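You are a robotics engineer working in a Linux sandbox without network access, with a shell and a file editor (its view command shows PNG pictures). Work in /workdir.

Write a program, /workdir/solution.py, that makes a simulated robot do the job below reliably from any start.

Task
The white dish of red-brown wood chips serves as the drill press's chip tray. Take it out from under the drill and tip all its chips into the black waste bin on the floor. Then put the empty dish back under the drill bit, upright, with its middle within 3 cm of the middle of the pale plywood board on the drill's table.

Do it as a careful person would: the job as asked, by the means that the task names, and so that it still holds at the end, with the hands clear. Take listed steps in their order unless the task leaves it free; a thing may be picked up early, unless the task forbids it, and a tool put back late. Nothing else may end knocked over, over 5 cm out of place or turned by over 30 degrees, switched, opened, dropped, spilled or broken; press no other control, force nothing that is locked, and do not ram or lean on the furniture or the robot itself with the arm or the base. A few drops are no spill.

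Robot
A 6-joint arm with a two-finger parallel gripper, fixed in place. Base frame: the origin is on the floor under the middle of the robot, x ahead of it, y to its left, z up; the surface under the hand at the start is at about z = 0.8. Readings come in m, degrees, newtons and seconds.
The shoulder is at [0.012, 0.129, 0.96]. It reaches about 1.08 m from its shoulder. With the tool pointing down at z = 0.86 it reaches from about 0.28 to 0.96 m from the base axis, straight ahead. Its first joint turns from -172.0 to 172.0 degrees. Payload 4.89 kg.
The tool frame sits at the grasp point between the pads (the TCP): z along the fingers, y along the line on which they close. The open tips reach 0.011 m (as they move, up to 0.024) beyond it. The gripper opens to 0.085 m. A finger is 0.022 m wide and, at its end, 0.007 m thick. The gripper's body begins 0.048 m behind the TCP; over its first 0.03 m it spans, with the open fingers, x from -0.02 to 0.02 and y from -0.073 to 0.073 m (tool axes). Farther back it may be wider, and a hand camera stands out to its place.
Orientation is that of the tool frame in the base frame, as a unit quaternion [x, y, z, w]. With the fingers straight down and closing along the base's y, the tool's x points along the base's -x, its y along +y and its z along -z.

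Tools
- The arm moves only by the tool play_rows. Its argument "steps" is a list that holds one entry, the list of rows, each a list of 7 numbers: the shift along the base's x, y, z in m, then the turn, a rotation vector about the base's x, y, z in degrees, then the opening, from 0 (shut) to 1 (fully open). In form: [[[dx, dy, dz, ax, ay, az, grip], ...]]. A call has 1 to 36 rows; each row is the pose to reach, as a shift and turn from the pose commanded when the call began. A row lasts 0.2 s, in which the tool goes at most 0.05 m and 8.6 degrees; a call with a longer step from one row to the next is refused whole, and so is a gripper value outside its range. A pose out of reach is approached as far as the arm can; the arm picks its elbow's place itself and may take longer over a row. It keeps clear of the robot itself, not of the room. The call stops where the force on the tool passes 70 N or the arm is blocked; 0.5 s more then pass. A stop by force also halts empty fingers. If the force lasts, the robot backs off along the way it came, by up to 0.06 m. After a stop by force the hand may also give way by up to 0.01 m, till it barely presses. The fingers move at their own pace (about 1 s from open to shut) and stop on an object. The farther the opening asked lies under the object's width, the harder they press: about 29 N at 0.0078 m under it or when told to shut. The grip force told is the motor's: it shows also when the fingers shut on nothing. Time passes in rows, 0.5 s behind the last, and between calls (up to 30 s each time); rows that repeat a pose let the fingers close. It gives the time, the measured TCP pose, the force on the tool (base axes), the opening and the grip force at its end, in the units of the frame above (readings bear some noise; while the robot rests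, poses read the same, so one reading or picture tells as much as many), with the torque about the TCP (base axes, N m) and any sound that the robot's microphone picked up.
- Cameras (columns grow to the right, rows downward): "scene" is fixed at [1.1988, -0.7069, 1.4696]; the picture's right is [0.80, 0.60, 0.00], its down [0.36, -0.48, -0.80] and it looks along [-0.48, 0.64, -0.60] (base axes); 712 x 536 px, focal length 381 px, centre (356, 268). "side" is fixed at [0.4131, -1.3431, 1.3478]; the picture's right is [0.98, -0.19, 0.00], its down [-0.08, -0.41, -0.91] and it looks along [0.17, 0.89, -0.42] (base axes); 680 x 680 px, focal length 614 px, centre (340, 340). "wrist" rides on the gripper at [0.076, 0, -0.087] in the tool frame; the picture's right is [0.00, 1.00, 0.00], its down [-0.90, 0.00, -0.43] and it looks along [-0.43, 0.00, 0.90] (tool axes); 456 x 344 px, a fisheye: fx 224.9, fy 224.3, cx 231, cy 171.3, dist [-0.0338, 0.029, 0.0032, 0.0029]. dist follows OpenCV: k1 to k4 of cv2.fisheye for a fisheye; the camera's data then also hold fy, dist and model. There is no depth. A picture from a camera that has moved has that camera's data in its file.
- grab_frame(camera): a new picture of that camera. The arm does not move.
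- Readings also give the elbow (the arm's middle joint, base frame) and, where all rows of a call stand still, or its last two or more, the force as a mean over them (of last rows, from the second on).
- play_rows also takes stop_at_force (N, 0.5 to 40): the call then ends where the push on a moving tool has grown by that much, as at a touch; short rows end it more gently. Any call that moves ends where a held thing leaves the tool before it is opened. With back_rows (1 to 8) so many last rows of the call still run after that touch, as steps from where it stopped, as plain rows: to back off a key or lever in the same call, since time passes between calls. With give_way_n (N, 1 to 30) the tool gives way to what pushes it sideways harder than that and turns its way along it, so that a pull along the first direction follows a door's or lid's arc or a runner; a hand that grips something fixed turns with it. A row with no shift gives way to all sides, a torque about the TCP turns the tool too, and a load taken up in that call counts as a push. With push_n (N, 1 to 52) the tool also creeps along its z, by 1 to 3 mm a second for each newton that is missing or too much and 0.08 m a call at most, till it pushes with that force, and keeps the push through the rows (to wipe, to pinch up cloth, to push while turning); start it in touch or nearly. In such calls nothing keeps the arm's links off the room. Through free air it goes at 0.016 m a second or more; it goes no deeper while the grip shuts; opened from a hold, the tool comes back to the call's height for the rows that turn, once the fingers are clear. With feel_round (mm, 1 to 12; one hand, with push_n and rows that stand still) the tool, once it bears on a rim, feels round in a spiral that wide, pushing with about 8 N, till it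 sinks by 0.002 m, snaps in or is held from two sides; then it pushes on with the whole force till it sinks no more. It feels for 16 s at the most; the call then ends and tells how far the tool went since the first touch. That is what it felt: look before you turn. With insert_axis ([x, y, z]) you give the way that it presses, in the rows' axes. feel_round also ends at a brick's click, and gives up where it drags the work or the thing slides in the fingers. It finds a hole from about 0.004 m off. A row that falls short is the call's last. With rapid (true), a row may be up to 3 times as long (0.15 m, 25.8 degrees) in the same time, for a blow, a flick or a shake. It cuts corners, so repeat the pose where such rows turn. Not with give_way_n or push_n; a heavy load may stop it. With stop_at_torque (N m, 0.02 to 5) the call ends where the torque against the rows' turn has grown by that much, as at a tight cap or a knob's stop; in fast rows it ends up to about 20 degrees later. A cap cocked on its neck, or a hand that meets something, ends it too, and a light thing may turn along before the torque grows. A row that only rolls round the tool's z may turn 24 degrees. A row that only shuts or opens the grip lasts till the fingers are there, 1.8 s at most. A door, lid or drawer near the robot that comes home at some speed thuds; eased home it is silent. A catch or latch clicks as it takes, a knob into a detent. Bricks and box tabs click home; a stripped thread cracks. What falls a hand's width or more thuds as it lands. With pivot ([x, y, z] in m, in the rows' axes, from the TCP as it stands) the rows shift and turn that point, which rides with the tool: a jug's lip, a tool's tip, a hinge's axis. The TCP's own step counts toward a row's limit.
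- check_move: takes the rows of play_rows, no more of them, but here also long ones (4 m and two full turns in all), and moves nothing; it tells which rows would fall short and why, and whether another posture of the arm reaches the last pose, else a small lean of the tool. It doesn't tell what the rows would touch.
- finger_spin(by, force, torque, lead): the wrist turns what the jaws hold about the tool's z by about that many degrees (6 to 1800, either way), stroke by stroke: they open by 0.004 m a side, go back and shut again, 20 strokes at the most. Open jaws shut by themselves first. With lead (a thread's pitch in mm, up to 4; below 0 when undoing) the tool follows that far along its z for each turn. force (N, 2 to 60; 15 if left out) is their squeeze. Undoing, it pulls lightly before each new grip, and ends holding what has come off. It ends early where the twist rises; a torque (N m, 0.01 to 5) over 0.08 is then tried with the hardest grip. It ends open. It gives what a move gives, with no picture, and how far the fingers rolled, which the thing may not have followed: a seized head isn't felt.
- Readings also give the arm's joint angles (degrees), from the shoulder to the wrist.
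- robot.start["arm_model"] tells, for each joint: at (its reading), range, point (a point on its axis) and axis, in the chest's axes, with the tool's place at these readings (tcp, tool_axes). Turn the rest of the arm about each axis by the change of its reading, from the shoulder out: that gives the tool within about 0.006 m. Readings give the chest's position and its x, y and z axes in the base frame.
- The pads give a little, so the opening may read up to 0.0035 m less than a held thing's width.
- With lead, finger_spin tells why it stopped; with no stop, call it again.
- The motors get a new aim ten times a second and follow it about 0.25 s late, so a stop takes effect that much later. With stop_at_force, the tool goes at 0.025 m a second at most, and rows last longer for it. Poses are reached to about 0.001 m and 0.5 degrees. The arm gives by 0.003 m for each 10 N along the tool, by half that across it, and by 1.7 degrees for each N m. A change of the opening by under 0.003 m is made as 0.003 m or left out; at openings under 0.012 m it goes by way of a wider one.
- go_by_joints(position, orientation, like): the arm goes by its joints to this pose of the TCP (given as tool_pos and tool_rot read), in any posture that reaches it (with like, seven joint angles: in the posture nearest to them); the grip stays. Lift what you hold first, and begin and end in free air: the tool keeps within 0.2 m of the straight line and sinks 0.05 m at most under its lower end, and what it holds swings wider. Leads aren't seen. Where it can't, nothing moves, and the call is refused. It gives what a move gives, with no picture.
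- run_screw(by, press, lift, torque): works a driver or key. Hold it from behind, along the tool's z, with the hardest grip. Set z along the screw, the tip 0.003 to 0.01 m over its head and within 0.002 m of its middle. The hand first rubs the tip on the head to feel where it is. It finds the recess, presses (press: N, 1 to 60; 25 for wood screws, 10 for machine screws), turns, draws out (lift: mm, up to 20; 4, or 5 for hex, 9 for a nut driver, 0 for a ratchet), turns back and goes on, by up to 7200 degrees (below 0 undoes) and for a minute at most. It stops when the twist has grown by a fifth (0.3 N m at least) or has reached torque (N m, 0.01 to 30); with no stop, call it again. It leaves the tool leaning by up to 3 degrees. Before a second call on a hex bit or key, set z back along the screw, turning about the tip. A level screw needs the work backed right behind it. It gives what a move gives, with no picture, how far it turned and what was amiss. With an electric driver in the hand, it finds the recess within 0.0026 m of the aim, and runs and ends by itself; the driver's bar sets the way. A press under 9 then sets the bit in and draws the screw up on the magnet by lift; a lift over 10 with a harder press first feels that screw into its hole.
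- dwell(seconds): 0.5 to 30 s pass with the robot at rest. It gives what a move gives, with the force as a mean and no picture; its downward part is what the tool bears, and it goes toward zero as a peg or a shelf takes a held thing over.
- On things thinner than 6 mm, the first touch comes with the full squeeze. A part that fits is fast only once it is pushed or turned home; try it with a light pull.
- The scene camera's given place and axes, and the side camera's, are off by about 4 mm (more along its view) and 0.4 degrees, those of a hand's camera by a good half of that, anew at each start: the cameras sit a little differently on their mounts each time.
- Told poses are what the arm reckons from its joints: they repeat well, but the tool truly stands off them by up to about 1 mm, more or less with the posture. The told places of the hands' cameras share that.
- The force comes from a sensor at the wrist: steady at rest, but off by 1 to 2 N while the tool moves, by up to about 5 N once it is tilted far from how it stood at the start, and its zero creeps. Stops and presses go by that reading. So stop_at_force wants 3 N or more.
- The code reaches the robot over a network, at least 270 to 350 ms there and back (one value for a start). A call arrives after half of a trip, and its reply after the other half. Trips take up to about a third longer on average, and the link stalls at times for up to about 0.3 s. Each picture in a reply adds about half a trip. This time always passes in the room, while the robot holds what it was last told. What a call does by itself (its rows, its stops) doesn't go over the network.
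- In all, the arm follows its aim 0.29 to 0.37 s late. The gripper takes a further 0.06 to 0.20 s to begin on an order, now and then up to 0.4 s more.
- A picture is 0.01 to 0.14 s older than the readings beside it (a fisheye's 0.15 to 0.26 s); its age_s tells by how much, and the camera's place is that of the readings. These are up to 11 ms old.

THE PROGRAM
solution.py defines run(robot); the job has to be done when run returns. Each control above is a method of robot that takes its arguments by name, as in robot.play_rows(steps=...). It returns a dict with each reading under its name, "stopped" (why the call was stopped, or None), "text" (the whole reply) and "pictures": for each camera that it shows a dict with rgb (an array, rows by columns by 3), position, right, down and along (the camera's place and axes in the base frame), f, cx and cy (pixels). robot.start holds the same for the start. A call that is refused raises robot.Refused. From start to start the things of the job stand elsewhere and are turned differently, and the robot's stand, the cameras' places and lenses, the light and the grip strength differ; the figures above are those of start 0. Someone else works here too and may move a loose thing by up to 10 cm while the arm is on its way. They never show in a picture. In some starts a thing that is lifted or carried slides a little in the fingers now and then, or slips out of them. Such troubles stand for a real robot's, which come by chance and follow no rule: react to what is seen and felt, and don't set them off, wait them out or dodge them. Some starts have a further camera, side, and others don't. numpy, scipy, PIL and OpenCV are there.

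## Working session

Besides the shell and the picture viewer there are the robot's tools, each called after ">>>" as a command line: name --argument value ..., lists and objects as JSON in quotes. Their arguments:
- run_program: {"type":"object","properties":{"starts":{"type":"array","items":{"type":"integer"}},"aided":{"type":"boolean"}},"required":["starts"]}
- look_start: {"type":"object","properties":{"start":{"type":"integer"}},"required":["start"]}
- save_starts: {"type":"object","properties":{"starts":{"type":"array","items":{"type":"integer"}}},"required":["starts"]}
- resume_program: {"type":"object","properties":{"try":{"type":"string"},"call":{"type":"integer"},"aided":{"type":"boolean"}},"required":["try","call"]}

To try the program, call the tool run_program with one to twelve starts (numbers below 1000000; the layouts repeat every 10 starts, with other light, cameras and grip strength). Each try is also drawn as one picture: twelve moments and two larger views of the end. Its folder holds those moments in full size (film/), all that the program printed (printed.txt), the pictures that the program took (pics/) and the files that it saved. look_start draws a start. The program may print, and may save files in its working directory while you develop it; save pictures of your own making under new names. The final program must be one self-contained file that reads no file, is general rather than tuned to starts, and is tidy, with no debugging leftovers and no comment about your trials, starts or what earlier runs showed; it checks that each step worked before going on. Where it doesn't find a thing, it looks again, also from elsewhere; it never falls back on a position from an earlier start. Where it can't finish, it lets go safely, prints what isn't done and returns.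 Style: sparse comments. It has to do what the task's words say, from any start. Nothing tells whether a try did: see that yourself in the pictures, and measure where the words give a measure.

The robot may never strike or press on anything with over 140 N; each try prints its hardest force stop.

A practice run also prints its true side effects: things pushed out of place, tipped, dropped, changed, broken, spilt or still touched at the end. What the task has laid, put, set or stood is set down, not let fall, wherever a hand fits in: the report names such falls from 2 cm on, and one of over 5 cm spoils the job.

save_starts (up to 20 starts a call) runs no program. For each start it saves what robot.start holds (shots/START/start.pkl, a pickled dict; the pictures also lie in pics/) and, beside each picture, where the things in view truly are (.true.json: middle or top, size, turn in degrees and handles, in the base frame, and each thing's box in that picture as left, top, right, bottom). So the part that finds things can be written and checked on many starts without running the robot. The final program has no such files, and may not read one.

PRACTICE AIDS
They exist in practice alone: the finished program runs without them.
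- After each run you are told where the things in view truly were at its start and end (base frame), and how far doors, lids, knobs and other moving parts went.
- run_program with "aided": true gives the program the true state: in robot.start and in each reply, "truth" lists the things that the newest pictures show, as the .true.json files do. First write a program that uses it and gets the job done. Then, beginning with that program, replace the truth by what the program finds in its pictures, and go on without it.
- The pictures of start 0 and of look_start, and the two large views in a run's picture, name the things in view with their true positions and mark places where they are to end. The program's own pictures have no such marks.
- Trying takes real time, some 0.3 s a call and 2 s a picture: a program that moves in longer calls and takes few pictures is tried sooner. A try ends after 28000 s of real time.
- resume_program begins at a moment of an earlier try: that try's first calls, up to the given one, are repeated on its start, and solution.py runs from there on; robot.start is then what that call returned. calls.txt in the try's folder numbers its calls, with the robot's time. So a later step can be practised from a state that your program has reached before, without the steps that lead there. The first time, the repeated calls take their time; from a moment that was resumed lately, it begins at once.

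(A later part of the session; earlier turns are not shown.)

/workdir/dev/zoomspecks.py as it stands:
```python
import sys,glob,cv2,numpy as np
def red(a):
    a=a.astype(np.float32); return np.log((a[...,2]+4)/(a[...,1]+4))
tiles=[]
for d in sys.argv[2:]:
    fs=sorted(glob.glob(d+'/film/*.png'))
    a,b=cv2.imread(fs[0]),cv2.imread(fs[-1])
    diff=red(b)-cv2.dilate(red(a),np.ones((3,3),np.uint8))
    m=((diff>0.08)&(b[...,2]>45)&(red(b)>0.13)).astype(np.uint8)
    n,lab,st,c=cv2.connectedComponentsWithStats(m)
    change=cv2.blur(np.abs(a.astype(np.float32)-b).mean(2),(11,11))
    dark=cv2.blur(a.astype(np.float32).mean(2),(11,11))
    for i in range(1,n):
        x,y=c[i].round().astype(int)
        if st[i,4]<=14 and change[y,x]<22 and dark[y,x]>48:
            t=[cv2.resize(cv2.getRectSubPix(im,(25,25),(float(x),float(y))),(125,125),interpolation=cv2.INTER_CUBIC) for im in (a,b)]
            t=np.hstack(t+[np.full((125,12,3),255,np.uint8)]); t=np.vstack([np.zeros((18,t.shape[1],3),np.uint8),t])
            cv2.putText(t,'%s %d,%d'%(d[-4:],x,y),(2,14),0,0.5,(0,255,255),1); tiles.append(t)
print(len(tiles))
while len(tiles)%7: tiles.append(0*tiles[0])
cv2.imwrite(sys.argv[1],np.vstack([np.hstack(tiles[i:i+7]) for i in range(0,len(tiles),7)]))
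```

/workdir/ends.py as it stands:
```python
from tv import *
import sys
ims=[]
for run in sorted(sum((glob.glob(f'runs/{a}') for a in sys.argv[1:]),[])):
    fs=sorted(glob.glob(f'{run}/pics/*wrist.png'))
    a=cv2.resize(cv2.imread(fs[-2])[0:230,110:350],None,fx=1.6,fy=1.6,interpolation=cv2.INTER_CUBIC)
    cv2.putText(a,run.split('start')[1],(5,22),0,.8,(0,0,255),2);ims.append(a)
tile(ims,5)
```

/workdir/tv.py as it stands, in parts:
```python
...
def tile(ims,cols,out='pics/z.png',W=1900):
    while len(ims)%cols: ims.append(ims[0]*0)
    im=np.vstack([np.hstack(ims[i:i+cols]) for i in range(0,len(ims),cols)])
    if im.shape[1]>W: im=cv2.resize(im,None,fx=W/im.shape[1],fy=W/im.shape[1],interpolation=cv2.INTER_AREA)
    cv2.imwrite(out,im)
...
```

>>> run_program --starts '[7750,7751,7752,7753,7754,7755,7756,7757,7758,7759]'

```text
start 7750: the program ran to its end; ended at 197 s after 81 calls; force stops 0; side effects: none; picture: runs/043_start7750/film.png
truly, at the start (base frame, m): oil dish middle [0.564, 0.591, 0.999], turned -45.0 degrees; waste bin middle [0.758, -0.217, 0.175], turned -62.0 degrees; plywood backer board top [0.619, 0.478, 0.982], turned -45.0 degrees; drill press switch middle [0.572, 0.441, 1.332], turned to -25.0 degrees (shut -25.0, open 25.0)
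truly, at the end (base frame, m): oil dish middle [0.628, 0.483, 0.999], turned -3.0 degrees; waste bin middle [0.758, -0.217, 0.175], turned -62.0 degrees; plywood backer board top [0.62, 0.479, 0.982], turned -45.0 degrees; drill chuck middle [0.636, 0.495, 1.181], turned to 0.0 degrees (shut 0.0, open 360.0); drill press switch middle [0.572, 0.441, 1.332], turned to -25.0 degrees (shut -25.0, open 25.0); quill lock lever middle [0.575, 0.541, 1.28], turned to 70.0 degrees (shut 0.0, open 70.0); drill quill middle [0.636, 0.495, 1.289], slid to 0.0 (shut 0.0, open 0.06); plywood board middle [0.62, 0.478, 0.978], turned -45.0 degrees; grip mat middle [0.636, 0.474, 0.972], its own corners [[0.397, 0.525, 0.972], [0.681, 0.241, 0.972], [0.837, 0.38, 0.972], [0.608, 0.736, 0.972]], 100% lying open; drill press table middle [0.637, 0.487, 0.954], slid to 0.0 (shut 0.0, open 0.04); feed handle middle [0.747, 0.456, 1.327], turned to 0.0 degrees (shut 0.0, open 170.0)
truly, parts that move: drill press switch turns from -25 (shut) to 25 (open) degrees: -25 at the start, -25 to -25 on the way, -25 at the end; quill lock lever turns from 0 (shut) to 70 (open) degrees: 70 at the start, 70 to 70 on the way, 70 at the end; drill chuck turns from 0 (shut) to 360 (open) degrees: 0 at the start, 0 to 0 on the way, 0 at the end; drill quill slides from 0 (shut) to 60 (open) mm: 0 at the start, 0 to 0 on the way, 0 at the end; drill press table slides from 0 (shut) to 40 (open) mm: 0 at the start, 0 to 0 on the way, 0 at the end; feed handle turns from 0 (shut) to 170 (open) degrees: 0 at the start, 0 to 0 on the way, 0 at the end; table crank turns from 0 (shut) to 1800 (open) degrees: 0 at the start, 0 to 0 on the way, 0 at the end; support roller turns from 0 (shut) to 360 (open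) degrees: -0 at the start, -0 to -0 on the way, -0 at the end

start 7751: the program ran to its end; ended at 228 s after 93 calls; force stops 0; side effects: none; picture: runs/043_start7751/film.png
truly, at the start (base frame, m): oil dish middle [0.021, 0.698, 0.999], turned 0.0 degrees; waste bin middle [0.836, 0.269, 0.175], turned -111.0 degrees; plywood backer board top [0.05, 0.726, 0.982], turned 0.0 degrees; drill press switch middle [0.043, 0.667, 1.332], turned to -25.0 degrees (shut -25.0, open 25.0); quill lock lever middle [-0.026, 0.739, 1.28], turned to 70.0 degrees (shut 0.0, open 70.0); drill chuck middle [0.05, 0.75, 1.181], turned to 0.0 degrees (shut 0.0, open 360.0); drill quill middle [0.05, 0.75, 1.289], slid to 0.0 (shut 0.0, open 0.06); plywood board middle [0.051, 0.726, 0.978], turned 0.0 degrees; grip mat middle [0.065, 0.735, 0.972], its own corners [[-0.14, 0.602, 0.972], [0.261, 0.602, 0.972], [0.273, 0.81, 0.972], [-0.14, 0.9, 0.972]], 100% lying open; drill press table middle [0.056, 0.745, 0.954], slid to 0.0 (shut 0.0, open 0.04); feed handle middle [0.156, 0.8, 1.327], turned to 0.0 degrees (shut 0.0, open 170.0)
truly, at the end (base frame, m): oil dish middle [0.052, 0.732, 0.999], turned 43.0 degrees; waste bin middle [0.836, 0.269, 0.175], turned -111.0 degrees; plywood backer board top [0.05, 0.726, 0.982], turned 0.0 degrees; drill chuck middle [0.05, 0.75, 1.181], turned to 0.0 degrees (shut 0.0, open 360.0); drill press switch middle [0.043, 0.667, 1.332], turned to -25.0 degrees (shut -25.0, open 25.0); quill lock lever middle [-0.026, 0.739, 1.28], turned to 70.0 degrees (shut 0.0, open 70.0); plywood board middle [0.052, 0.726, 0.978], turned 0.0 degrees; drill quill middle [0.05, 0.75, 1.289], slid to 0.0 (shut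 0.0, open 0.06); grip mat middle [0.065, 0.735, 0.972], its own corners [[-0.14, 0.602, 0.972], [0.261, 0.602, 0.972], [0.273, 0.81, 0.972], [-0.14, 0.9, 0.972]], 100% lying open; drill press table middle [0.056, 0.745, 0.954], slid to 0.0 (shut 0.0, open 0.04); feed handle middle [0.156, 0.8, 1.327], turned to 0.0 degrees (shut 0.0, open 170.0)
truly, parts that move: drill press switch turns from -25 (shut) to 25 (open) degrees: -25 at the start, -25 to -25 on the way, -25 at the end; quill lock lever turns from 0 (shut) to 70 (open) degrees: 70 at the start, 70 to 70 on the way, 70 at the end; drill chuck turns from 0 (shut) to 360 (open) degrees: 0 at the start, 0 to 0 on the way, 0 at the end; drill quill slides from 0 (shut) to 60 (open) mm: 0 at the start, 0 to 0 on the way, 0 at the end; drill press table slides from 0 (shut) to 40 (open) mm: 0 at the start, 0 to 0 on the way, 0 at the end; feed handle turns from 0 (shut) to 170 (open) degrees: 0 at the start, 0 to 0 on the way, 0 at the end; table crank turns from 0 (shut) to 1800 (open) degrees: 0 at the start, 0 to 0 on the way, 0 at the end; support roller turns from 0 (shut) to 360 (open) degrees: -0 at the start, -0 to -0 on the way, -0 at the end

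start 7752: the program ran to its end; ended at 203 s after 83 calls; force stops 0; side effects: none; picture: runs/043_start7752/film.png
truly, at the start (base frame, m): oil dish middle [0.768, 0.447, 0.999], turned 52.0 degrees; waste bin middle [0.81, -0.182, 0.175], turned -146.0 degrees; plywood backer board top [0.726, 0.513, 0.982], turned -45.0 degrees; drill press switch middle [0.679, 0.476, 1.332], turned to -25.0 degrees (shut -25.0, open 25.0)
truly, at the end (base frame, m): oil dish middle [0.727, 0.512, 0.999], turned 96.0 degrees; waste bin middle [0.81, -0.182, 0.175], turned -146.0 degrees; plywood backer board top [0.727, 0.514, 0.982], turned -45.0 degrees; drill chuck middle [0.742, 0.53, 1.181], turned to 0.0 degrees (shut 0.0, open 360.0); drill press switch middle [0.679, 0.476, 1.332], turned to -25.0 degrees (shut -25.0, open 25.0); quill lock lever middle [0.681, 0.576, 1.28], turned to 70.0 degrees (shut 0.0, open 70.0); drill quill middle [0.742, 0.53, 1.289], slid to 0.0 (shut 0.0, open 0.06); plywood board middle [0.727, 0.513, 0.978], turned -45.0 degrees; grip mat middle [0.743, 0.509, 0.972], its own corners [[0.503, 0.56, 0.972], [0.787, 0.277, 0.972], [0.943, 0.415, 0.972], [0.714, 0.771, 0.972]], 100% lying open; drill press table middle [0.743, 0.522, 0.954], slid to 0.0 (shut 0.0, open 0.04); feed handle middle [0.853, 0.491, 1.327], turned to 0.0 degrees (shut 0.0, open 170.0)
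truly, parts that move: drill press switch turns from -25 (shut) to 25 (open) degrees: -25 at the start, -25 to -25 on the way, -25 at the end; quill lock lever turns from 0 (shut) to 70 (open) degrees: 70 at the start, 70 to 70 on the way, 70 at the end; drill chuck turns from 0 (shut) to 360 (open) degrees: 0 at the start, 0 to 0 on the way, 0 at the end; drill quill slides from 0 (shut) to 60 (open) mm: 0 at the start, 0 to 0 on the way, 0 at the end; feed handle turns from 0 (shut) to 170 (open) degrees: 0 at the start, 0 to 0 on the way, 0 at the end; drill press table slides from 0 (shut) to 40 (open) mm: 0 at the start, 0 to 0 on the way, 0 at the end; support roller turns from 0 (shut) to 360 (open) degrees: -0 at the start, -0 to -0 on the way, -0 at the end; table crank turns from 0 (shut) to 1800 (open) degrees: 0 at the start, 0 to 0 on the way, 0 at the end

start 7753: the program ran to its end; ended at 628 s after 266 calls; force stops 0; side effects: none; picture: runs/043_start7753/film.png
truly, at the start (base frame, m): oil dish middle [0.68, 0.571, 0.999], turned -102.0 degrees; waste bin middle [0.734, -0.341, 0.175], turned -66.0 degrees; plywood backer board top [0.725, 0.513, 0.982], turned -45.0 degrees
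truly, at the end (base frame, m): oil dish middle [0.732, 0.516, 0.999], turned 24.0 degrees; waste bin middle [0.734, -0.341, 0.175], turned -66.0 degrees; plywood backer board top [0.727, 0.515, 0.982], turned -45.0 degrees; drill chuck middle [0.742, 0.53, 1.181], turned to 0.0 degrees (shut 0.0, open 360.0); drill press switch middle [0.679, 0.476, 1.332], turned to -25.0 degrees (shut -25.0, open 25.0); quill lock lever middle [0.681, 0.576, 1.28], turned to 70.0 degrees (shut 0.0, open 70.0); drill quill middle [0.742, 0.53, 1.289], slid to 0.0 (shut 0.0, open 0.06); plywood board middle [0.728, 0.514, 0.978], turned -45.0 degrees; grip mat middle [0.743, 0.509, 0.972], its own corners [[0.503, 0.56, 0.972], [0.787, 0.277, 0.972], [0.943, 0.415, 0.972], [0.714, 0.771, 0.972]], 100% lying open; drill press table middle [0.743, 0.522, 0.954], slid to 0.0 (shut 0.0, open 0.04); feed handle middle [0.853, 0.491, 1.327], turned to 0.0 degrees (shut 0.0, open 170.0)
truly, parts that move: drill press switch turns from -25 (shut) to 25 (open) degrees: -25 at the start, -25 to -25 on the way, -25 at the end; drill quill slides from 0 (shut) to 60 (open) mm: 0 at the start, 0 to 0 on the way, 0 at the end; quill lock lever turns from 0 (shut) to 70 (open) degrees: 70 at the start, 70 to 70 on the way, 70 at the end; drill chuck turns from 0 (shut) to 360 (open) degrees: 0 at the start, 0 to 0 on the way, 0 at the end; feed handle turns from 0 (shut) to 170 (open) degrees: 0 at the start, 0 to 0 on the way, 0 at the end; drill press table slides from 0 (shut) to 40 (open) mm: 0 at the start, 0 to 0 on the way, 0 at the end; table crank turns from 0 (shut) to 1800 (open) degrees: 0 at the start, 0 to 0.1 on the way, 0.1 at the end; support roller turns from 0 (shut) to 360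 (open) degrees: -0 at the start, -0 to -0 on the way, -0 at the end

start 7754: the program ran to its end; ended at 472 s after 205 calls; force stops 0; side effects: none; picture: runs/043_start7754/film.png
truly, at the start (base frame, m): oil dish middle [0.615, 0.442, 0.999], turned 133.0 degrees; waste bin middle [0.621, -0.387, 0.175], turned 123.0 degrees; plywood backer board top [0.62, 0.478, 0.982], turned -45.0 degrees; drill press switch middle [0.572, 0.441, 1.332], turned to -25.0 degrees (shut -25.0, open 25.0); drill chuck middle [0.636, 0.495, 1.181], turned to 0.0 degrees (shut 0.0, open 360.0); drill quill middle [0.636, 0.495, 1.289], slid to 0.0 (shut 0.0, open 0.06); plywood board middle [0.62, 0.477, 0.978], turned -45.0 degrees; grip mat middle [0.636, 0.473, 0.972], its own corners [[0.397, 0.525, 0.972], [0.681, 0.241, 0.972], [0.837, 0.38, 0.972], [0.608, 0.735, 0.972]], 100% lying open; feed handle middle [0.747, 0.455, 1.327], turned to 0.0 degrees (shut 0.0, open 170.0); drill press table middle [0.637, 0.487, 0.954], slid to 0.0 (shut 0.0, open 0.04)
truly, at the end (base frame, m): oil dish middle [0.622, 0.48, 0.999], turned -147.0 degrees; waste bin middle [0.621, -0.387, 0.175], turned 123.0 degrees; plywood backer board top [0.62, 0.478, 0.982], turned -45.0 degrees; drill chuck middle [0.636, 0.495, 1.181], turned to 0.0 degrees (shut 0.0, open 360.0); drill press switch middle [0.572, 0.441, 1.332], turned to -25.0 degrees (shut -25.0, open 25.0); quill lock lever middle [0.575, 0.54, 1.28], turned to 70.0 degrees (shut 0.0, open 70.0); drill quill middle [0.636, 0.495, 1.289], slid to 0.0 (shut 0.0, open 0.06); plywood board middle [0.621, 0.477, 0.978], turned -45.0 degrees; grip mat middle [0.636, 0.473, 0.972], its own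 corners [[0.397, 0.525, 0.972], [0.681, 0.241, 0.972], [0.837, 0.38, 0.972], [0.608, 0.735, 0.972]], 100% lying open; drill press table middle [0.637, 0.487, 0.954], slid to 0.0 (shut 0.0, open 0.04); feed handle middle [0.747, 0.455, 1.327], turned to 0.0 degrees (shut 0.0, open 170.0)
truly, parts that move: drill press switch turns from -25 (shut) to 25 (open) degrees: -25 at the start, -25 to -25 on the way, -25 at the end; drill chuck turns from 0 (shut) to 360 (open) degrees: 0 at the start, 0 to 0 on the way, 0 at the end; drill quill slides from 0 (shut) to 60 (open) mm: 0 at the start, 0 to 0 on the way, 0 at the end; feed handle turns from 0 (shut) to 170 (open) degrees: 0 at the start, 0 to 0 on the way, 0 at the end; drill press table slides from 0 (shut) to 40 (open) mm: 0 at the start, 0 to 0 on the way, 0 at the end; quill lock lever turns from 0 (shut) to 70 (open) degrees: 70 at the start, 70 to 70 on the way, 70 at the end; support roller turns from 0 (shut) to 360 (open) degrees: -0 at the start, -0 to -0 on the way, -0 at the end; table crank turns from 0 (shut) to 1800 (open) degrees: 0 at the start, 0 to 0.1 on the way, 0.1 at the end

start 7755: the program ran to its end; ended at 197 s after 83 calls; force stops 0; side effects: none; picture: runs/043_start7755/film.png
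truly, at the start (base frame, m): oil dish middle [0.644, 0.639, 0.999], turned 64.0 degrees; waste bin middle [0.762, -0.106, 0.175], turned -102.0 degrees; plywood backer board top [0.69, 0.549, 0.982], turned -45.0 degrees; drill press switch middle [0.643, 0.512, 1.332], turned to -25.0 degrees (shut -25.0, open 25.0)
truly, at the end (base frame, m): oil dish middle [0.693, 0.553, 0.999], turned 103.0 degrees; waste bin middle [0.762, -0.106, 0.175], turned -102.0 degrees; plywood backer board top [0.69, 0.55, 0.982], turned -45.0 degrees; drill chuck middle [0.707, 0.566, 1.181], turned to 0.0 degrees (shut 0.0, open 360.0); drill press switch middle [0.643, 0.512, 1.332], turned to -25.0 degrees (shut -25.0, open 25.0); quill lock lever middle [0.645, 0.611, 1.28], turned to 70.0 degrees (shut 0.0, open 70.0); drill quill middle [0.707, 0.566, 1.289], slid to 0.0 (shut 0.0, open 0.06); plywood board middle [0.691, 0.549, 0.978], turned -45.0 degrees; grip mat middle [0.707, 0.544, 0.972], its own corners [[0.468, 0.596, 0.972], [0.751, 0.312, 0.972], [0.907, 0.451, 0.972], [0.679, 0.806, 0.972]], 100% lying open; drill press table middle [0.708, 0.558, 0.954], slid to 0.0 (shut 0.0, open 0.04); feed handle middle [0.817, 0.526, 1.327], turned to 0.0 degrees (shut 0.0, open 170.0)
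truly, parts that move: drill press switch turns from -25 (shut) to 25 (open) degrees: -25 at the start, -25 to -25 on the way, -25 at the end; drill quill slides from 0 (shut) to 60 (open) mm: 0 at the start, 0 to 0 on the way, 0 at the end; quill lock lever turns from 0 (shut) to 70 (open) degrees: 70 at the start, 70 to 70 on the way, 70 at the end; drill chuck turns from 0 (shut) to 360 (open) degrees: 0 at the start, 0 to 0 on the way, 0 at the end; feed handle turns from 0 (shut) to 170 (open) degrees: 0 at the start, 0 to 0 on the way, 0 at the end; drill press table slides from 0 (shut) to 40 (open) mm: 0 at the start, 0 to 0 on the way, 0 at the end; table crank turns from 0 (shut) to 1800 (open) degrees: 0 at the start, 0 to 0 on the way, 0 at the end; support roller turns from 0 (shut) to 360 (open) degrees: -0 at the start, -0 to -0 on the way, -0 at the end

start 7756: the program ran to its end; ended at 203 s after 83 calls; force stops 0; side effects: none; picture: runs/043_start7756/film.png
truly, at the start (base frame, m): oil dish middle [0.702, 0.474, 0.999], turned -84.0 degrees; waste bin middle [0.61, -0.323, 0.175], turned -5.0 degrees; plywood backer board top [0.655, 0.513, 0.982], turned -45.0 degrees; drill press switch middle [0.608, 0.476, 1.332], turned to -25.0 degrees (shut -25.0, open 25.0)
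truly, at the end (base frame, m): oil dish middle [0.661, 0.522, 0.999], turned -35.0 degrees; waste bin middle [0.61, -0.323, 0.175], turned -5.0 degrees; plywood backer board top [0.655, 0.514, 0.982], turned -45.0 degrees; drill chuck middle [0.672, 0.53, 1.181], turned to 0.0 degrees (shut 0.0, open 360.0); drill press switch middle [0.608, 0.476, 1.332], turned to -25.0 degrees (shut -25.0, open 25.0); quill lock lever middle [0.61, 0.576, 1.28], turned to 70.0 degrees (shut 0.0, open 70.0); drill quill middle [0.672, 0.53, 1.289], slid to 0.0 (shut 0.0, open 0.06); plywood board middle [0.656, 0.513, 0.978], turned -45.0 degrees; grip mat middle [0.672, 0.509, 0.972], its own corners [[0.433, 0.56, 0.972], [0.716, 0.277, 0.972], [0.872, 0.415, 0.972], [0.643, 0.771, 0.972]], 100% lying open; drill press table middle [0.673, 0.522, 0.954], slid to 0.0 (shut 0.0, open 0.04); feed handle middle [0.782, 0.491, 1.327], turned to 0.0 degrees (shut 0.0, open 170.0)
truly, parts that move: drill press switch turns from -25 (shut) to 25 (open) degrees: -25 at the start, -25 to -25 on the way, -25 at the end; quill lock lever turns from 0 (shut) to 70 (open) degrees: 70 at the start, 70 to 70 on the way, 70 at the end; drill quill slides from 0 (shut) to 60 (open) mm: 0 at the start, 0 to 0 on the way, 0 at the end; drill chuck turns from 0 (shut) to 360 (open) degrees: 0 at the start, 0 to 0 on the way, 0 at the end; feed handle turns from 0 (shut) to 170 (open) degrees: 0 at the start, 0 to 0 on the way, 0 at the end; drill press table slides from 0 (shut) to 40 (open) mm: 0 at the start, 0 to 0 on the way, 0 at the end; support roller turns from 0 (shut) to 360 (open) degrees: -0 at the start, -0 to -0 on the way, -0 at the end; table crank turns from 0 (shut) to 1800 (open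) degrees: 0 at the start, 0 to 0 on the way, 0 at the end

start 7757: the program ran to its end; ended at 222 s after 93 calls; force stops 0; side effects: none; picture: runs/043_start7757/film.png
truly, at the start (base frame, m): oil dish middle [0.654, 0.568, 0.999], turned -135.0 degrees; waste bin middle [0.665, -0.124, 0.175], turned 160.0 degrees; plywood backer board top [0.69, 0.478, 0.982], turned -45.0 degrees; drill press switch middle [0.643, 0.441, 1.332], turned to -25.0 degrees (shut -25.0, open 25.0)
truly, at the end (base frame, m): oil dish middle [0.693, 0.484, 0.999], turned -88.0 degrees; waste bin middle [0.665, -0.124, 0.175], turned 160.0 degrees; plywood backer board top [0.691, 0.479, 0.982], turned -45.0 degrees; drill chuck middle [0.707, 0.495, 1.181], turned to 0.0 degrees (shut 0.0, open 360.0); drill press switch middle [0.643, 0.441, 1.332], turned to -25.0 degrees (shut -25.0, open 25.0); quill lock lever middle [0.645, 0.541, 1.28], turned to 70.0 degrees (shut 0.0, open 70.0); drill quill middle [0.707, 0.495, 1.289], slid to 0.0 (shut 0.0, open 0.06); plywood board middle [0.691, 0.478, 0.978], turned -45.0 degrees; grip mat middle [0.707, 0.474, 0.972], its own corners [[0.468, 0.525, 0.972], [0.752, 0.242, 0.972], [0.908, 0.38, 0.972], [0.679, 0.736, 0.972]], 100% lying open; drill press table middle [0.708, 0.487, 0.954], slid to 0.0 (shut 0.0, open 0.04); feed handle middle [0.817, 0.456, 1.327], turned to 0.0 degrees (shut 0.0, open 170.0)
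truly, parts that move: drill press switch turns from -25 (shut) to 25 (open) degrees: -25 at the start, -25 to -25 on the way, -25 at the end; drill quill slides from 0 (shut) to 60 (open) mm: 0 at the start, 0 to 0 on the way, 0 at the end; quill lock lever turns from 0 (shut) to 70 (open) degrees: 70 at the start, 70 to 70 on the way, 70 at the end; drill chuck turns from 0 (shut) to 360 (open) degrees: 0 at the start, 0 to 0 on the way, 0 at the end; feed handle turns from 0 (shut) to 170 (open) degrees: 0 at the start, 0 to 0 on the way, 0 at the end; drill press table slides from 0 (shut) to 40 (open) mm: 0 at the start, 0 to 0 on the way, 0 at the end; table crank turns from 0 (shut) to 1800 (open) degrees: 0 at the start, 0 to 0 on the way, 0 at the end; support roller turns from 0 (shut) to 360 (open) degrees: -0 at the start, -0 to -0 on the way, -0 at the end

start 7758: the program ran to its end; ended at 507 s after 204 calls; force stops 0; side effects: none; picture: runs/043_start7758/film.png
truly, at the start (base frame, m): oil dish middle [0.473, 0.692, 0.999], turned -81.0 degrees; waste bin middle [0.834, -0.124, 0.175], turned -118.0 degrees; plywood backer board top [0.478, 0.69, 0.982], turned -45.0 degrees
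truly, at the end (base frame, m): oil dish middle [0.483, 0.695, 0.999], turned 55.0 degrees; waste bin middle [0.834, -0.124, 0.175], turned -118.0 degrees; plywood backer board top [0.477, 0.69, 0.982], turned -45.0 degrees; drill chuck middle [0.495, 0.707, 1.181], turned to 0.0 degrees (shut 0.0, open 360.0); drill press switch middle [0.431, 0.653, 1.332], turned to -25.0 degrees (shut -25.0, open 25.0); quill lock lever middle [0.433, 0.753, 1.28], turned to 70.0 degrees (shut 0.0, open 70.0); drill quill middle [0.495, 0.707, 1.289], slid to 0.0 (shut 0.0, open 0.06); plywood board middle [0.478, 0.689, 0.978], turned -45.0 degrees; grip mat middle [0.495, 0.686, 0.972], its own corners [[0.256, 0.737, 0.972], [0.539, 0.454, 0.972], [0.695, 0.592, 0.972], [0.466, 0.948, 0.972]], 100% lying open; drill press table middle [0.495, 0.699, 0.954], slid to 0.0 (shut 0.0, open 0.04); feed handle middle [0.605, 0.668, 1.327], turned to 0.0 degrees (shut 0.0, open 170.0)
truly, parts that move: drill press switch turns from -25 (shut) to 25 (open) degrees: -25 at the start, -25 to -25 on the way, -25 at the end; quill lock lever turns from 0 (shut) to 70 (open) degrees: 70 at the start, 70 to 70 on the way, 70 at the end; drill chuck turns from 0 (shut) to 360 (open) degrees: 0 at the start, 0 to 0 on the way, 0 at the end; drill quill slides from 0 (shut) to 60 (open) mm: 0 at the start, 0 to 0 on the way, 0 at the end; feed handle turns from 0 (shut) to 170 (open) degrees: 0 at the start, 0 to 0 on the way, 0 at the end; drill press table slides from 0 (shut) to 40 (open) mm: 0 at the start, 0 to 0 on the way, 0 at the end; table crank turns from 0 (shut) to 1800 (open) degrees: 0 at the start, 0 to 0 on the way, 0 at the end; support roller turns from 0 (shut) to 360 (open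) degrees: -0 at the start, -0 to -0 on the way, -0 at the end

start 7759: the program ran to its end; ended at 254 s after 103 calls; force stops 0; side effects: none; picture: runs/043_start7759/film.png
truly, at the start (base frame, m): oil dish middle [0.745, 0.487, 0.999], turned -30.0 degrees; waste bin middle [0.869, -0.471, 0.175], turned -89.0 degrees; plywood backer board top [0.761, 0.478, 0.982], turned -45.0 degrees; drill press switch middle [0.714, 0.441, 1.332], turned to -25.0 degrees (shut -25.0, open 25.0); drill chuck middle [0.778, 0.495, 1.181], turned to 0.0 degrees (shut 0.0, open 360.0); quill lock lever middle [0.716, 0.541, 1.28], turned to 70.0 degrees (shut 0.0, open 70.0); drill quill middle [0.778, 0.495, 1.289], slid to 0.0 (shut 0.0, open 0.06); plywood board middle [0.761, 0.477, 0.978], turned -45.0 degrees; grip mat middle [0.778, 0.474, 0.972], its own corners [[0.539, 0.525, 0.972], [0.822, 0.242, 0.972], [0.978, 0.38, 0.972], [0.749, 0.736, 0.972]], 100% lying open
truly, at the end (base frame, m): oil dish middle [0.765, 0.478, 0.999], turned 23.0 degrees; waste bin middle [0.869, -0.471, 0.175], turned -89.0 degrees; plywood backer board top [0.761, 0.478, 0.982], turned -45.0 degrees; drill chuck middle [0.778, 0.495, 1.181], turned to 0.0 degrees (shut 0.0, open 360.0); drill press switch middle [0.714, 0.441, 1.332], turned to -25.0 degrees (shut -25.0, open 25.0); quill lock lever middle [0.716, 0.541, 1.28], turned to 70.0 degrees (shut 0.0, open 70.0); drill quill middle [0.778, 0.495, 1.289], slid to 0.0 (shut 0.0, open 0.06); plywood board middle [0.761, 0.477, 0.978], turned -45.0 degrees; grip mat middle [0.778, 0.474, 0.972], its own corners [[0.539, 0.525, 0.972], [0.822, 0.242, 0.972], [0.978, 0.38, 0.972], [0.749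, 0.736, 0.972]], 100% lying open; drill press table middle [0.778, 0.487, 0.954], slid to 0.0 (shut 0.0, open 0.04); feed handle middle [0.888, 0.456, 1.327], turned to 0.0 degrees (shut 0.0, open 170.0)
truly, parts that move: drill press switch turns from -25 (shut) to 25 (open) degrees: -25 at the start, -25 to -25 on the way, -25 at the end; drill chuck turns from 0 (shut) to 360 (open) degrees: 0 at the start, 0 to 0 on the way, 0 at the end; quill lock lever turns from 0 (shut) to 70 (open) degrees: 70 at the start, 70 to 70 on the way, 70 at the end; drill quill slides from 0 (shut) to 60 (open) mm: 0 at the start, 0 to 0 on the way, 0 at the end; feed handle turns from 0 (shut) to 170 (open) degrees: 0 at the start, 0 to 0 on the way, 0 at the end; drill press table slides from 0 (shut) to 40 (open) mm: 0 at the start, 0 to 0 on the way, 0 at the end; table crank turns from 0 (shut) to 1800 (open) degrees: 0 at the start, 0 to 0 on the way, 0 at the end; support roller turns from 0 (shut) to 360 (open) degrees: -0 at the start, -0 to -0 on the way, -0 at the end
```

```bash
cd /workdir && cmp solution.py solution_v5.py && python3 ends.py '043_*' && for r in runs/043_start*; do echo "== $r: $(cat $r/printed.txt | tr '\n' '|')"; done; ls runs/043_start7753; head -c 2500 runs/043_start7753/calls.txt
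```

```text
== runs/043_start7750: 
== runs/043_start7751: 
== runs/043_start7752: 
== runs/043_start7753: 
== runs/043_start7754: 
== runs/043_start7755: 
== runs/043_start7756: 
== runs/043_start7757: 
== runs/043_start7758: 
== runs/043_start7759: 
calls.txt
film
film.png
pics
printed.txt
solution.py
1 2.1 s play_rows
2 10.0 s play_rows
3 10.4 s grab_frame
4 13.2 s play_rows
5 13.6 s grab_frame
6 14.4 s grab_frame
7 15.1 s grab_frame
8 18.5 s play_rows
9 18.9 s grab_frame
10 21.3 s play_rows
11 21.7 s grab_frame
12 24.9 s play_rows
13 26.3 s play_rows
14 30.9 s play_rows
15 32.6 s play_rows
16 33.0 s grab_frame
17 35.1 s play_rows
18 37.8 s play_rows
19 38.2 s grab_frame
20 40.1 s play_rows
21 40.5 s grab_frame
22 45.1 s play_rows
23 46.6 s play_rows
24 49.3 s play_rows
25 50.8 s play_rows
26 51.3 s grab_frame
27 54.5 s play_rows
28 56.1 s play_rows
29 60.6 s play_rows
30 62.4 s play_rows
31 62.9 s grab_frame
32 65.0 s play_rows
33 66.7 s play_rows
34 67.2 s grab_frame
35 70.5 s play_rows
36 71.0 s grab_frame
37 75.2 s play_rows
38 75.6 s grab_frame
39 79.5 s play_rows
40 79.9 s grab_frame
41 83.9 s play_rows
42 84.3 s grab_frame
43 88.2 s play_rows
44 88.6 s grab_frame
45 93.3 s play_rows
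46 93.7 s grab_frame
47 98.5 s play_rows
48 100.2 s play_rows
49 102.9 s play_rows
50 104.5 s play_rows
51 104.9 s grab_frame
52 108.2 s play_rows
53 109.7 s play_rows
54 114.8 s play_rows
55 116.6 s play_rows
56 117.0 s grab_frame
57 119.0 s play_rows
58 121.0 s play_rows
59 121.4 s grab_frame
60 125.1 s play_rows
61 125.5 s grab_frame
62 128.7 s play_rows
63 129.1 s grab_frame
64 134.2 s play_rows
65 135.9 s play_rows
66 138.6 s play_rows
67 140.1 s play_rows
68 140.4 s grab_frame
69 143.7 s play_rows
70 145.4 s play_rows
71 150.5 s play_rows
72 152.1 s play_rows
73 152.5 s grab_frame
74 154.6 s play_rows
75 156.6 s play_rows
76 157.1 s grab_frame
77 160.9 s play_rows
78 161.3 s grab_frame
79 164.6 s play_rows
80 165.1 s grab_frame
81 170.3 s play_rows
82 171.9 s play_rows
83 174.8 s play_rows
84 176.3 s play_rows
85 176.7 s grab_frame
86 179.8 s play_rows
87 181.5 s play_rows
88 186.6 s play_rows
89 188.3 s play_rows
90 188.8 s grab_frame
91 190.9 s play_rows
92 193.0 s play_rows
93 193.4 s grab_frame
94 197.2 s play_rows
95 197.6 s grab_frame
96 201.3 s play_rows
97 201.7 s grab_frame
98 205.4 s play_rows
99 205.8 s grab_frame
100 209.5 s play_rows
101 209.9 s grab_frame
102 214.8 s play_rows
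103 215.3 s grab_frame
104 220.1 s play_rows
105 220.5 s grab_frame
106 225.5 s play_rows
107 227.2 s play_rows
108 229.9 s play_rows
109 231.4 s play_rows
110 231.8 s grab_frame
111 234.9 s play_rows
112 236.7 s play_rows
113 241.7 s play_rows
114 243.4 s play_rows
115 243.8 s grab_frame
116 245.9 s play_rows
117 248.0 s play_rows
118 248.4 s grab_frame
119 252.2 s play_row
```

View /workdir/pics/z.png

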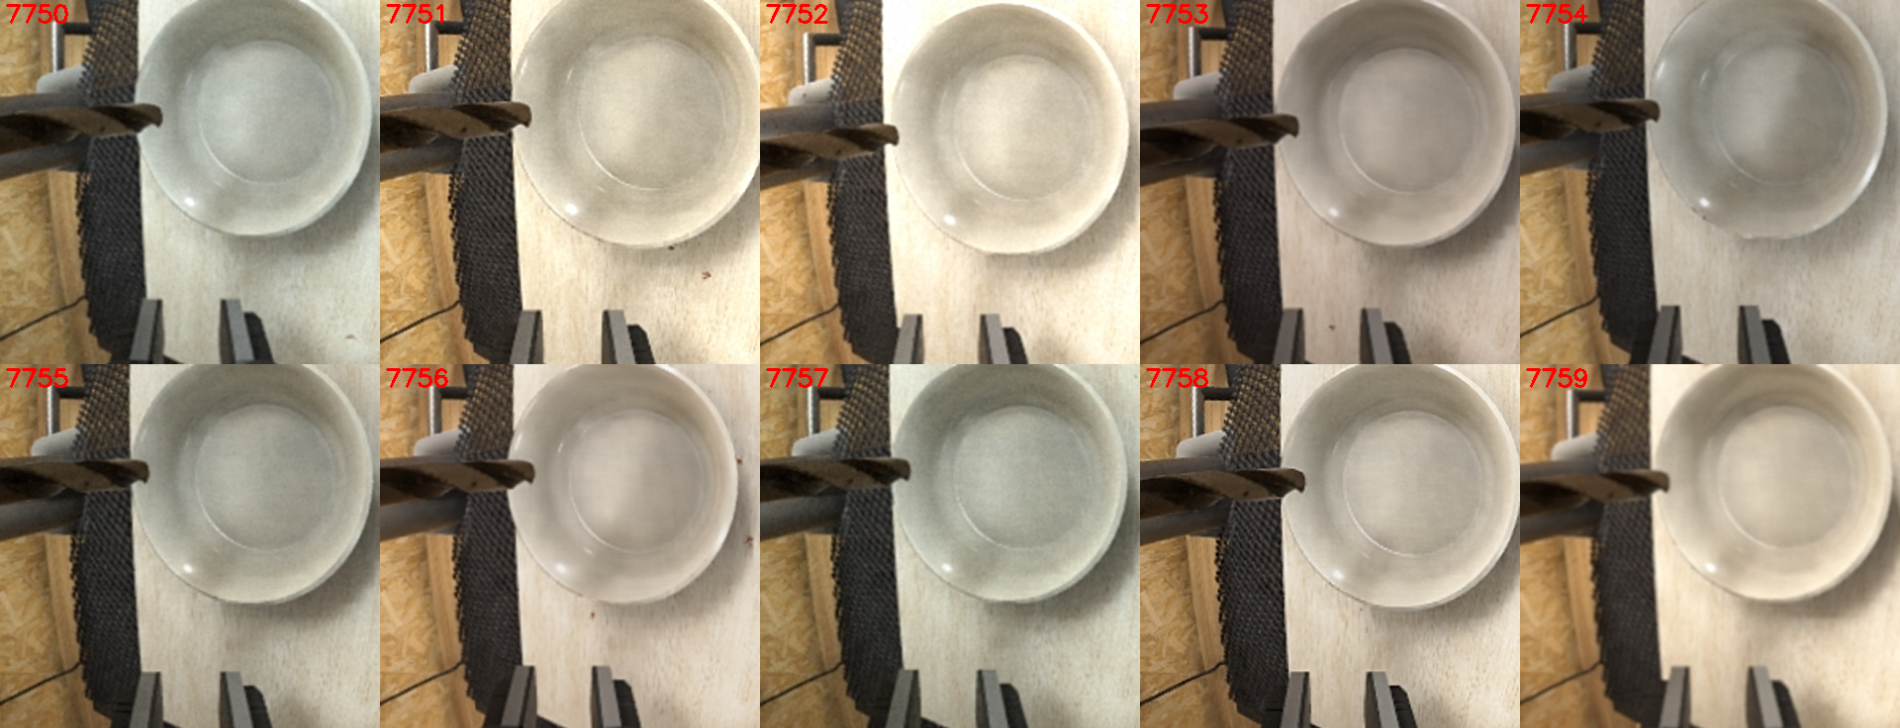

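```bash
cd /workdir && cat tv.py | head -40; cat slides.py; cat dev/log.py; ls runs/043_start7753/pics | head -20; ls runs/043_start7753/pics | wc -l; cat runs/043_start7753/pics/$(ls runs/043_start7753/pics | grep wrist.json | head -1)
```

```text
from lib import *
import json,glob,pickle,re
from geo import load
np.set_printoptions(linewidth=200,suppress=True,precision=4)
def cam(f):
    c=json.load(open(f[:-4]+'.json'));c['rgb']=cv2.imread(f)[...,::-1].copy();return c
def campose(c): 
    U,_,V=np.linalg.svd(np.array([c['right'],c['down'],c['along']]).T)
    return pose(c['position'],U@V)
def mount(s):
    d,T=load(s)
    return np.linalg.inv(campose(d['pictures']['wrist']))@pose(d['tool_pos'],Rotation.from_quat(d['tool_rot']).as_matrix())
def wview(f,M):
    c=cam(f);return View(c,campose(c)@M)
def draw(v,outlines,z=2,mask=True):
    im=np.ascontiguousarray(v.camera['rgb'][...,::-1]).copy()
    if mask: im[np.isnan(v.pale)]=im[np.isnan(v.pale)]//2+np.array([60,0,60],np.uint8)
    im=cv2.resize(im,None,fx=z,fy=z,interpolation=cv2.INTER_CUBIC)
    for o,col in outlines:
        for p in v.pixels(o): cv2.circle(im,tuple(int(x) for x in np.clip((p+.5)*z-.5,-999,9999).round()),1,col,-1)
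    return im
def tile(ims,cols,out='pics/z.png',W=1900):
    while len(ims)%cols: ims.append(ims[0]*0)
    im=np.vstack([np.hstack(ims[i:i+cols]) for i in range(0,len(ims),cols)])
    if im.shape[1]>W: im=cv2.resize(im,None,fx=W/im.shape[1],fy=W/im.shape[1],interpolation=cv2.INTER_AREA)
    cv2.imwrite(out,im)
def truth(s):
    d,T=load(s%10);b=T['plywood backer board']
    return np.r_[b['top'],np.radians(b['yaw'])],np.array(T['waste bin']['centre'])*[1,1,0],np.r_[T['oil dish']['centre'][:2],b['top'][2]]
def runviews(run):
    rec=pickle.load(open(f'runs/{run}/rec.pkl','rb'));fs=[f for f in sorted(glob.glob(f'runs/{run}/pics/*.png')) if '/000_' not in f]
    assert len(rec)==len(fs),(len(rec),len(fs))
    for r,f in zip(rec,fs):
        r['file']=f;r['view']=View(cam(f),r['tool'] if r['camera']=='wrist' else None)
    return rec
import re,sys
for run in sys.argv[1:]:
    print('==',run);line=''
    for l in open(f'runs/{run}/log.txt'):
        m=re.match(r'(\w+) \[(\d+)\] t=(\d+)',l)
        if m and m[1] in('lift_out',): 
            print(line);line=f'[{m[2]}] t{m[3]}:'
        elif m and m[1] in('go_to_bin','put_back','rest','set_down','recover','inspect'): line+=f' {m[1]}@{m[3]}'
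        m=re.search(r'fit_slip (\S+) slide (\S+).*true rel \[\s*(\S+)\s+(\S+)\s+(\S+?)\s*\]',l)
        if m: line+=f' {float(m[5]):.0f}'
        if '70 N' in l: line+=' <70N>'
        if '!!' in l: line+=' !'+l.split()[2]
        if 'strays' in l: line+=' strays='+l.split()[-1]
    print(line)


import pickle as _pk, time as _time, functools as _ft
np.set_printoptions(linewidth=220, suppress=True, precision=4)
_REC = []
_S = {}
def _truth(name):
    return _S.get(name)
class _Robot:
    def __init__(self, robot):
        self._r = robot; self.start = robot.start; self.Refused = robot.Refused; self.n = 0; self._note(robot.start); self.t = 0
    def _note(self, r):
        for t in r.get("truth", []) or []:
            _S[t["name"]] = t
        _S["fresh"] = [t["name"] for t in r.get("truth", []) or []]
    def __getattr__(self, name):
        def call(**kw):
            r = getattr(self._r, name)(**kw); self.n += 1; self._note(r); self.t = r.get("time_s", self.t)
            if name == "grab_frame":
                _REC.append(dict(n=self.n, camera=kw["camera"], tag=_S.get("tag"), tool=_S["job"].arm.pose, truth={k: _S[k] for k in _S["fresh"]}, emptied=_S["job"].pours > 0, hold=_S["job"].hold))
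            elif name == "play_rows":
                odd = [l[:150] for l in r["text"].split("\n") if any(w in l for w in ("reach", "heard", "sound"))]
                if r["stopped"] or odd or "short" in r["text"]:
                    print("   [%d]" % self.n, (r["stopped"] or "")[:90], r["contact_force"], r["width"], odd)
            return r
        return call
def _dish():
    d = _truth("oil dish")
    if d is None: return ""
    T = _S["job"].arm.pose
    return "true rel %s tilt %s foot %s%s" % (((np.array(d["centre"]) - T[:3, 3]) @ T[:3, :3] * 1000).round(1), d["tilt"], d["foot_top_z"][0], "" if "oil dish" in _S["fresh"] else " (stale)")
def _wrap_method(name):
    f = getattr(Job, name)
    def g(self, *a, **k):
        print("%s [%d] t=%.0f" % (name, self.robot.n, self.robot.t), np.round(place(self.arm.pose), 3)); old = _S.get("tag"); _S["tag"] = name
        try:
            return f(self, *a, **k)
        except Exception as e:
            if not getattr(e, "told", 0): print("   !!", name, type(e).__name__, e); e.told = 1
            raise
        finally:
            _S["tag"] = old
    setattr(Job, name, g)
for _n in "find_board find_bin find_dish take close_on lift_out set_down rest recover go_to_bin empty put_back inspect give_up".split():
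    _wrap_method(_n)
def _wrap_fn(name, text):
    f = globals()[name]
    def g(*a, **k):
        r = f(*a, **k); print("   [%d] %s" % (_S["robot"].n, name), text(r, a)); return r
    globals()[name] = g
def _err(p, name, key):
    t = _truth(name)
    return "" if t is None or p is None else "err %s" % ((p[:3] - np.array(t[key])) * 1000).round(1)[:3 if key == "top" else 2]
_wrap_fn("spot_board", lambda r, a: "%.2f %s %s" % (r[0], r[1], _err(r[1], "plywood backer board", "top")))
_wrap_fn("fit_board", lambda r, a: "%.2f %s %s" % (r[1], r[0], _err(r[0], "plywood backer board", "top")))
_wrap_fn("spot_bin", lambda r, a: "%.2f %s %s" % (r[0], r[1], _err(r[1], "waste bin", "centre")))
_wrap_fn("spot_chips", lambda r, a: "%.2f %s %s" % (r[0], r[1], _err(r[1], "oil dish", "centre")))
_wrap_fn("fit_standing", lambda r, a: "%.2f %s %s" % (r[0], r[1], _err(r[1], "oil dish", "centre")))
_wrap_fn("fit_slip", lambda r, a: "%.2f slide %.1f %s est rel %s w %s %s at %s" % (r[0], r[1][0] * 1000, np.degrees(r[1][1:]).round(1), (apply(slid_hold(r[1]), np.array([[0, 0, DISH_H / 2]]))[0] * 1000).round(1), _S["job"].arm.last["width"], _dish(), place(_S["job"].arm.pose).round(2)))
_wrap_fn("chips_seen", lambda r, a: "%.4f" % r)
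_wrap_fn("strays_seen", lambda r, a: "%d %s" % (len(r), a[1][:3, 3].round(4).tolist()))
_wrap_fn("fit_mount", lambda r, a: r * 1000)
_wrap_fn("is_bare", lambda r, a: r)
_tipping, _pour = Planner.tipping, Planner.pour
def _t(self, hold, *o):
    _S["option"] = o; return _tipping(self, hold, *o)
def _p(self, *a):
    way, tip = _pour(self, *a)
    o = _S["option"]; print("   pour", np.round(o[:2], 3), np.degrees(o[2:]).round(), "way %.2f" % step_lengths(way).sum()); return way, tip
Planner.tipping, Planner.pour = _t, _p
_init = Job.__init__
def _i(self, robot):
    _init(self, robot); _S["job"] = self
Job.__init__ = _i
_run = run
def run(robot):
    _S.clear(); _REC.clear()
    r = _S['robot'] = _Robot(robot)
    import sys; out = sys.stdout; sys.stdout = open('log.txt', 'w')
    try:
        _run(r)
    finally:
        print("END t=%.0f calls %d" % (r.t, r.n))
        sys.stdout.close(); sys.stdout = out
        print("".join(l for l in open("log.txt") if l.startswith(("END", "Not", "The", "Giv")) or "strays" in l))
        _pk.dump(_REC, open("rec.pkl", "wb"))
_step = Arm.step
def _st(self, rows, **o):
    ok = _step(self, rows, **o)
    if not ok and not o:
        print("   MISSED", (place(self.pose) - place(rows[-1])).round(3), np.degrees(rotation_between(self.pose, rows[-1])).round(1), self.last["text"][:900].replace("\n", " | "))
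        print("   planned q", np.degrees(_S["job"].plan.posture(rows)[0][[0, -1]]).round())
    return ok
Arm.step = _st
_play = Arm.play
def _pl(self, poses, **o):
    _play(self, poses, **o)
    if _S.get("tag") in ("close_on", "set_down"):
        L = self.last; print("      call %d open %.3f -> w %.4f F %s T %s g %.0f at %s %s" % (self.robot.n, self.opening, L["width"], L["contact_force"], L["wrist_torque"], L["grasp_force"], np.round(L["tool_pos"], 4), "STOP" if L["stopped"] else ""))
Arm.play = _pl
000_scene.json
000_scene.png
000_side.json
000_side.png
000_wrist.json
000_wrist.png
004_wrist.json
004_wrist.png
006_wrist.json
006_wrist.png
007_scene.json
007_scene.png
008_side.json
008_side.png
010_wrist.json
010_wrist.png
013_wrist.json
013_wrist.png
020_wrist.json
020_wrist.png
188
{"position": [0.1257, 0.4302, 1.3238], "right": [0.001, 1.0, 0.0016], "down": [0.9029, -0.0016, 0.4297], "along": [0.4297, 0.0011, -0.9029], "f": 224.9, "cx": 231.0, "cy": 171.3, "fy": 224.3, "dist": [-0.0338, 0.029, 0.0032, 0.0029], "model": "fisheye", "age_s": 0.193}
```

View /workdir/runs/043_start7753/film.png

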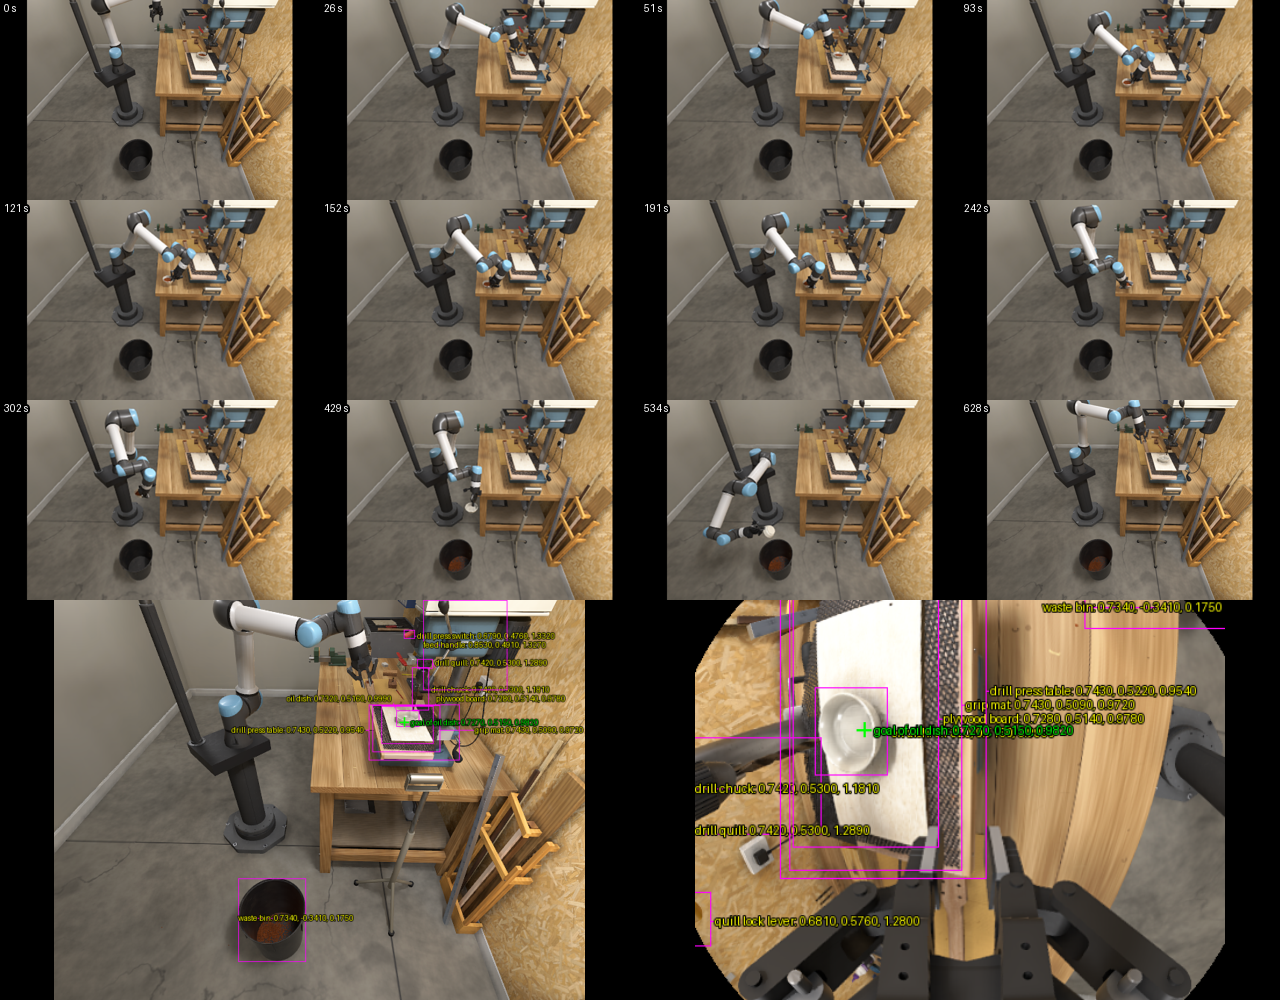

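```bash
cd /workdir && cat > t36.py <<'EOF'
from tv import *
import sys
for s in sys.argv[1:]:
    run=f'runs/043_start{s}'
    fs=sorted(glob.glob(f'{run}/pics/*wrist.png'))
    ims=[]
    for f in fs[3:]:
        im=cv2.imread(f)[120:344,90:370].copy()
        cv2.putText(im,f.split('/')[-1][:3],(5,22),0,.7,(0,255,255),2);ims.append(im)
    tile(ims,12,f'pics/seq_{s}.png',2000)
    print(s,len(fs))
EOF
python3 t36.py 7753 7754 7758
for r in runs/043_start*; do python3 - $r <<'EOF'
import sys
c=[l.split()[-1] for l in open(sys.argv[1]+'/calls.txt') if l.strip()]
s=''.join('p' if x=='play_rows' else 'g' for x in c)
print(sys.argv[1][-4:],s)
EOF
done
python3 dev/zoomspecks.py pics/zs.png runs/043_start*
```

```text
7753 90
7754 71
7758 73
7750 ppgpgggpgpgppppgppgpgpgpgpgpgppppgpgpgppppgppppppgppgpgpgppppppgpgpgpgpgppppgpgpg
7751 pppgpgggpgpgppppgppgpgpgpgpgpgpgppppppgpgpgppppgpppppgppgpgpgpgpgppppppgpgpgpgpgpgpgppppgpgpg
7752 ppgpgggpgpgppppgppgpgpgpgpgppppgpgpgppppgppppgppgpgpgpgppppppppgpgpgpgpgpgppppgpgpg
7753 ppgpgggpgpgppppgppgpgppppgppppgppgpgpgpgpgpgpgppppgppppgppgpgpgppppgppppgppgpgpgppppgppppgppgpgpgpgpgpgpgppppgppppgppgpgpgpgpgppppgppppgppgpgpgpgpgppppgpgpgppppgppppgppgpgpgpgpgppppppgpgpgpgpgpgppppgpgpgppppgppgpgpgpgpgpgppppppgpgpgppppgppppppgppgpgpgpgpgpgppppgpgpg
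7754 ppgpgggpgpgppppgppgpgpgpgppppgppppgppgpgpgpgpgpgpgppppgppppgppgpgpgpgpgppppgpgpgppppgppppgppgpgpgpgppppppgpgpgpgpgpgpgppppgpgpgppppgppgpgppppgppppgppgpgpgpgppppgppppgppgpgpgpgpgppppppgpgpgpgpgpgpgppppgpgpg
7755 ppgpgggpgpgppppgppgpgpgpgpgpgpgppppgpgpgppppgppppgppgpgpgppppppgpgpgpgpgpgppppgpgpg
7756 ppgpgggpgpgppppgppgpgpgpgpgpgppppgpgpgppppgppppgppgpgpgpgppppppgpgpgpgpgpgppppgpgpg
7757 ppgpgggpgpgppppgppgpgpgpgpgpgpgppppppgpgpgppppgppppppgppgpgpgpgppppppppgpgpgpgpgpgpgppppgpgpg
7758 ppgpgggpgpgppppgppgpgpgpgpgpgpgpgpgppppgpgpgppppppgpppppgppgpgpgpgpgpgpgpgpgpgpgppppppgpgpgppppppgppppgppgpgpgpgpgpgggpgpgpgpgppppppgpgpgppppppgppppgppgpgpgpgpgpgggpgpgpgpgppppppgpgpgpgpgpgpgpgpgppppgpgpg
7759 ppgpgggpgpgppppgppgpgpgpgpgpgpgpgpgpgppppppgpgpgpgpgpgppppgppppppgppgpgpgpgppppppppgpgpgpgpgpgppppgpgpg
73
```

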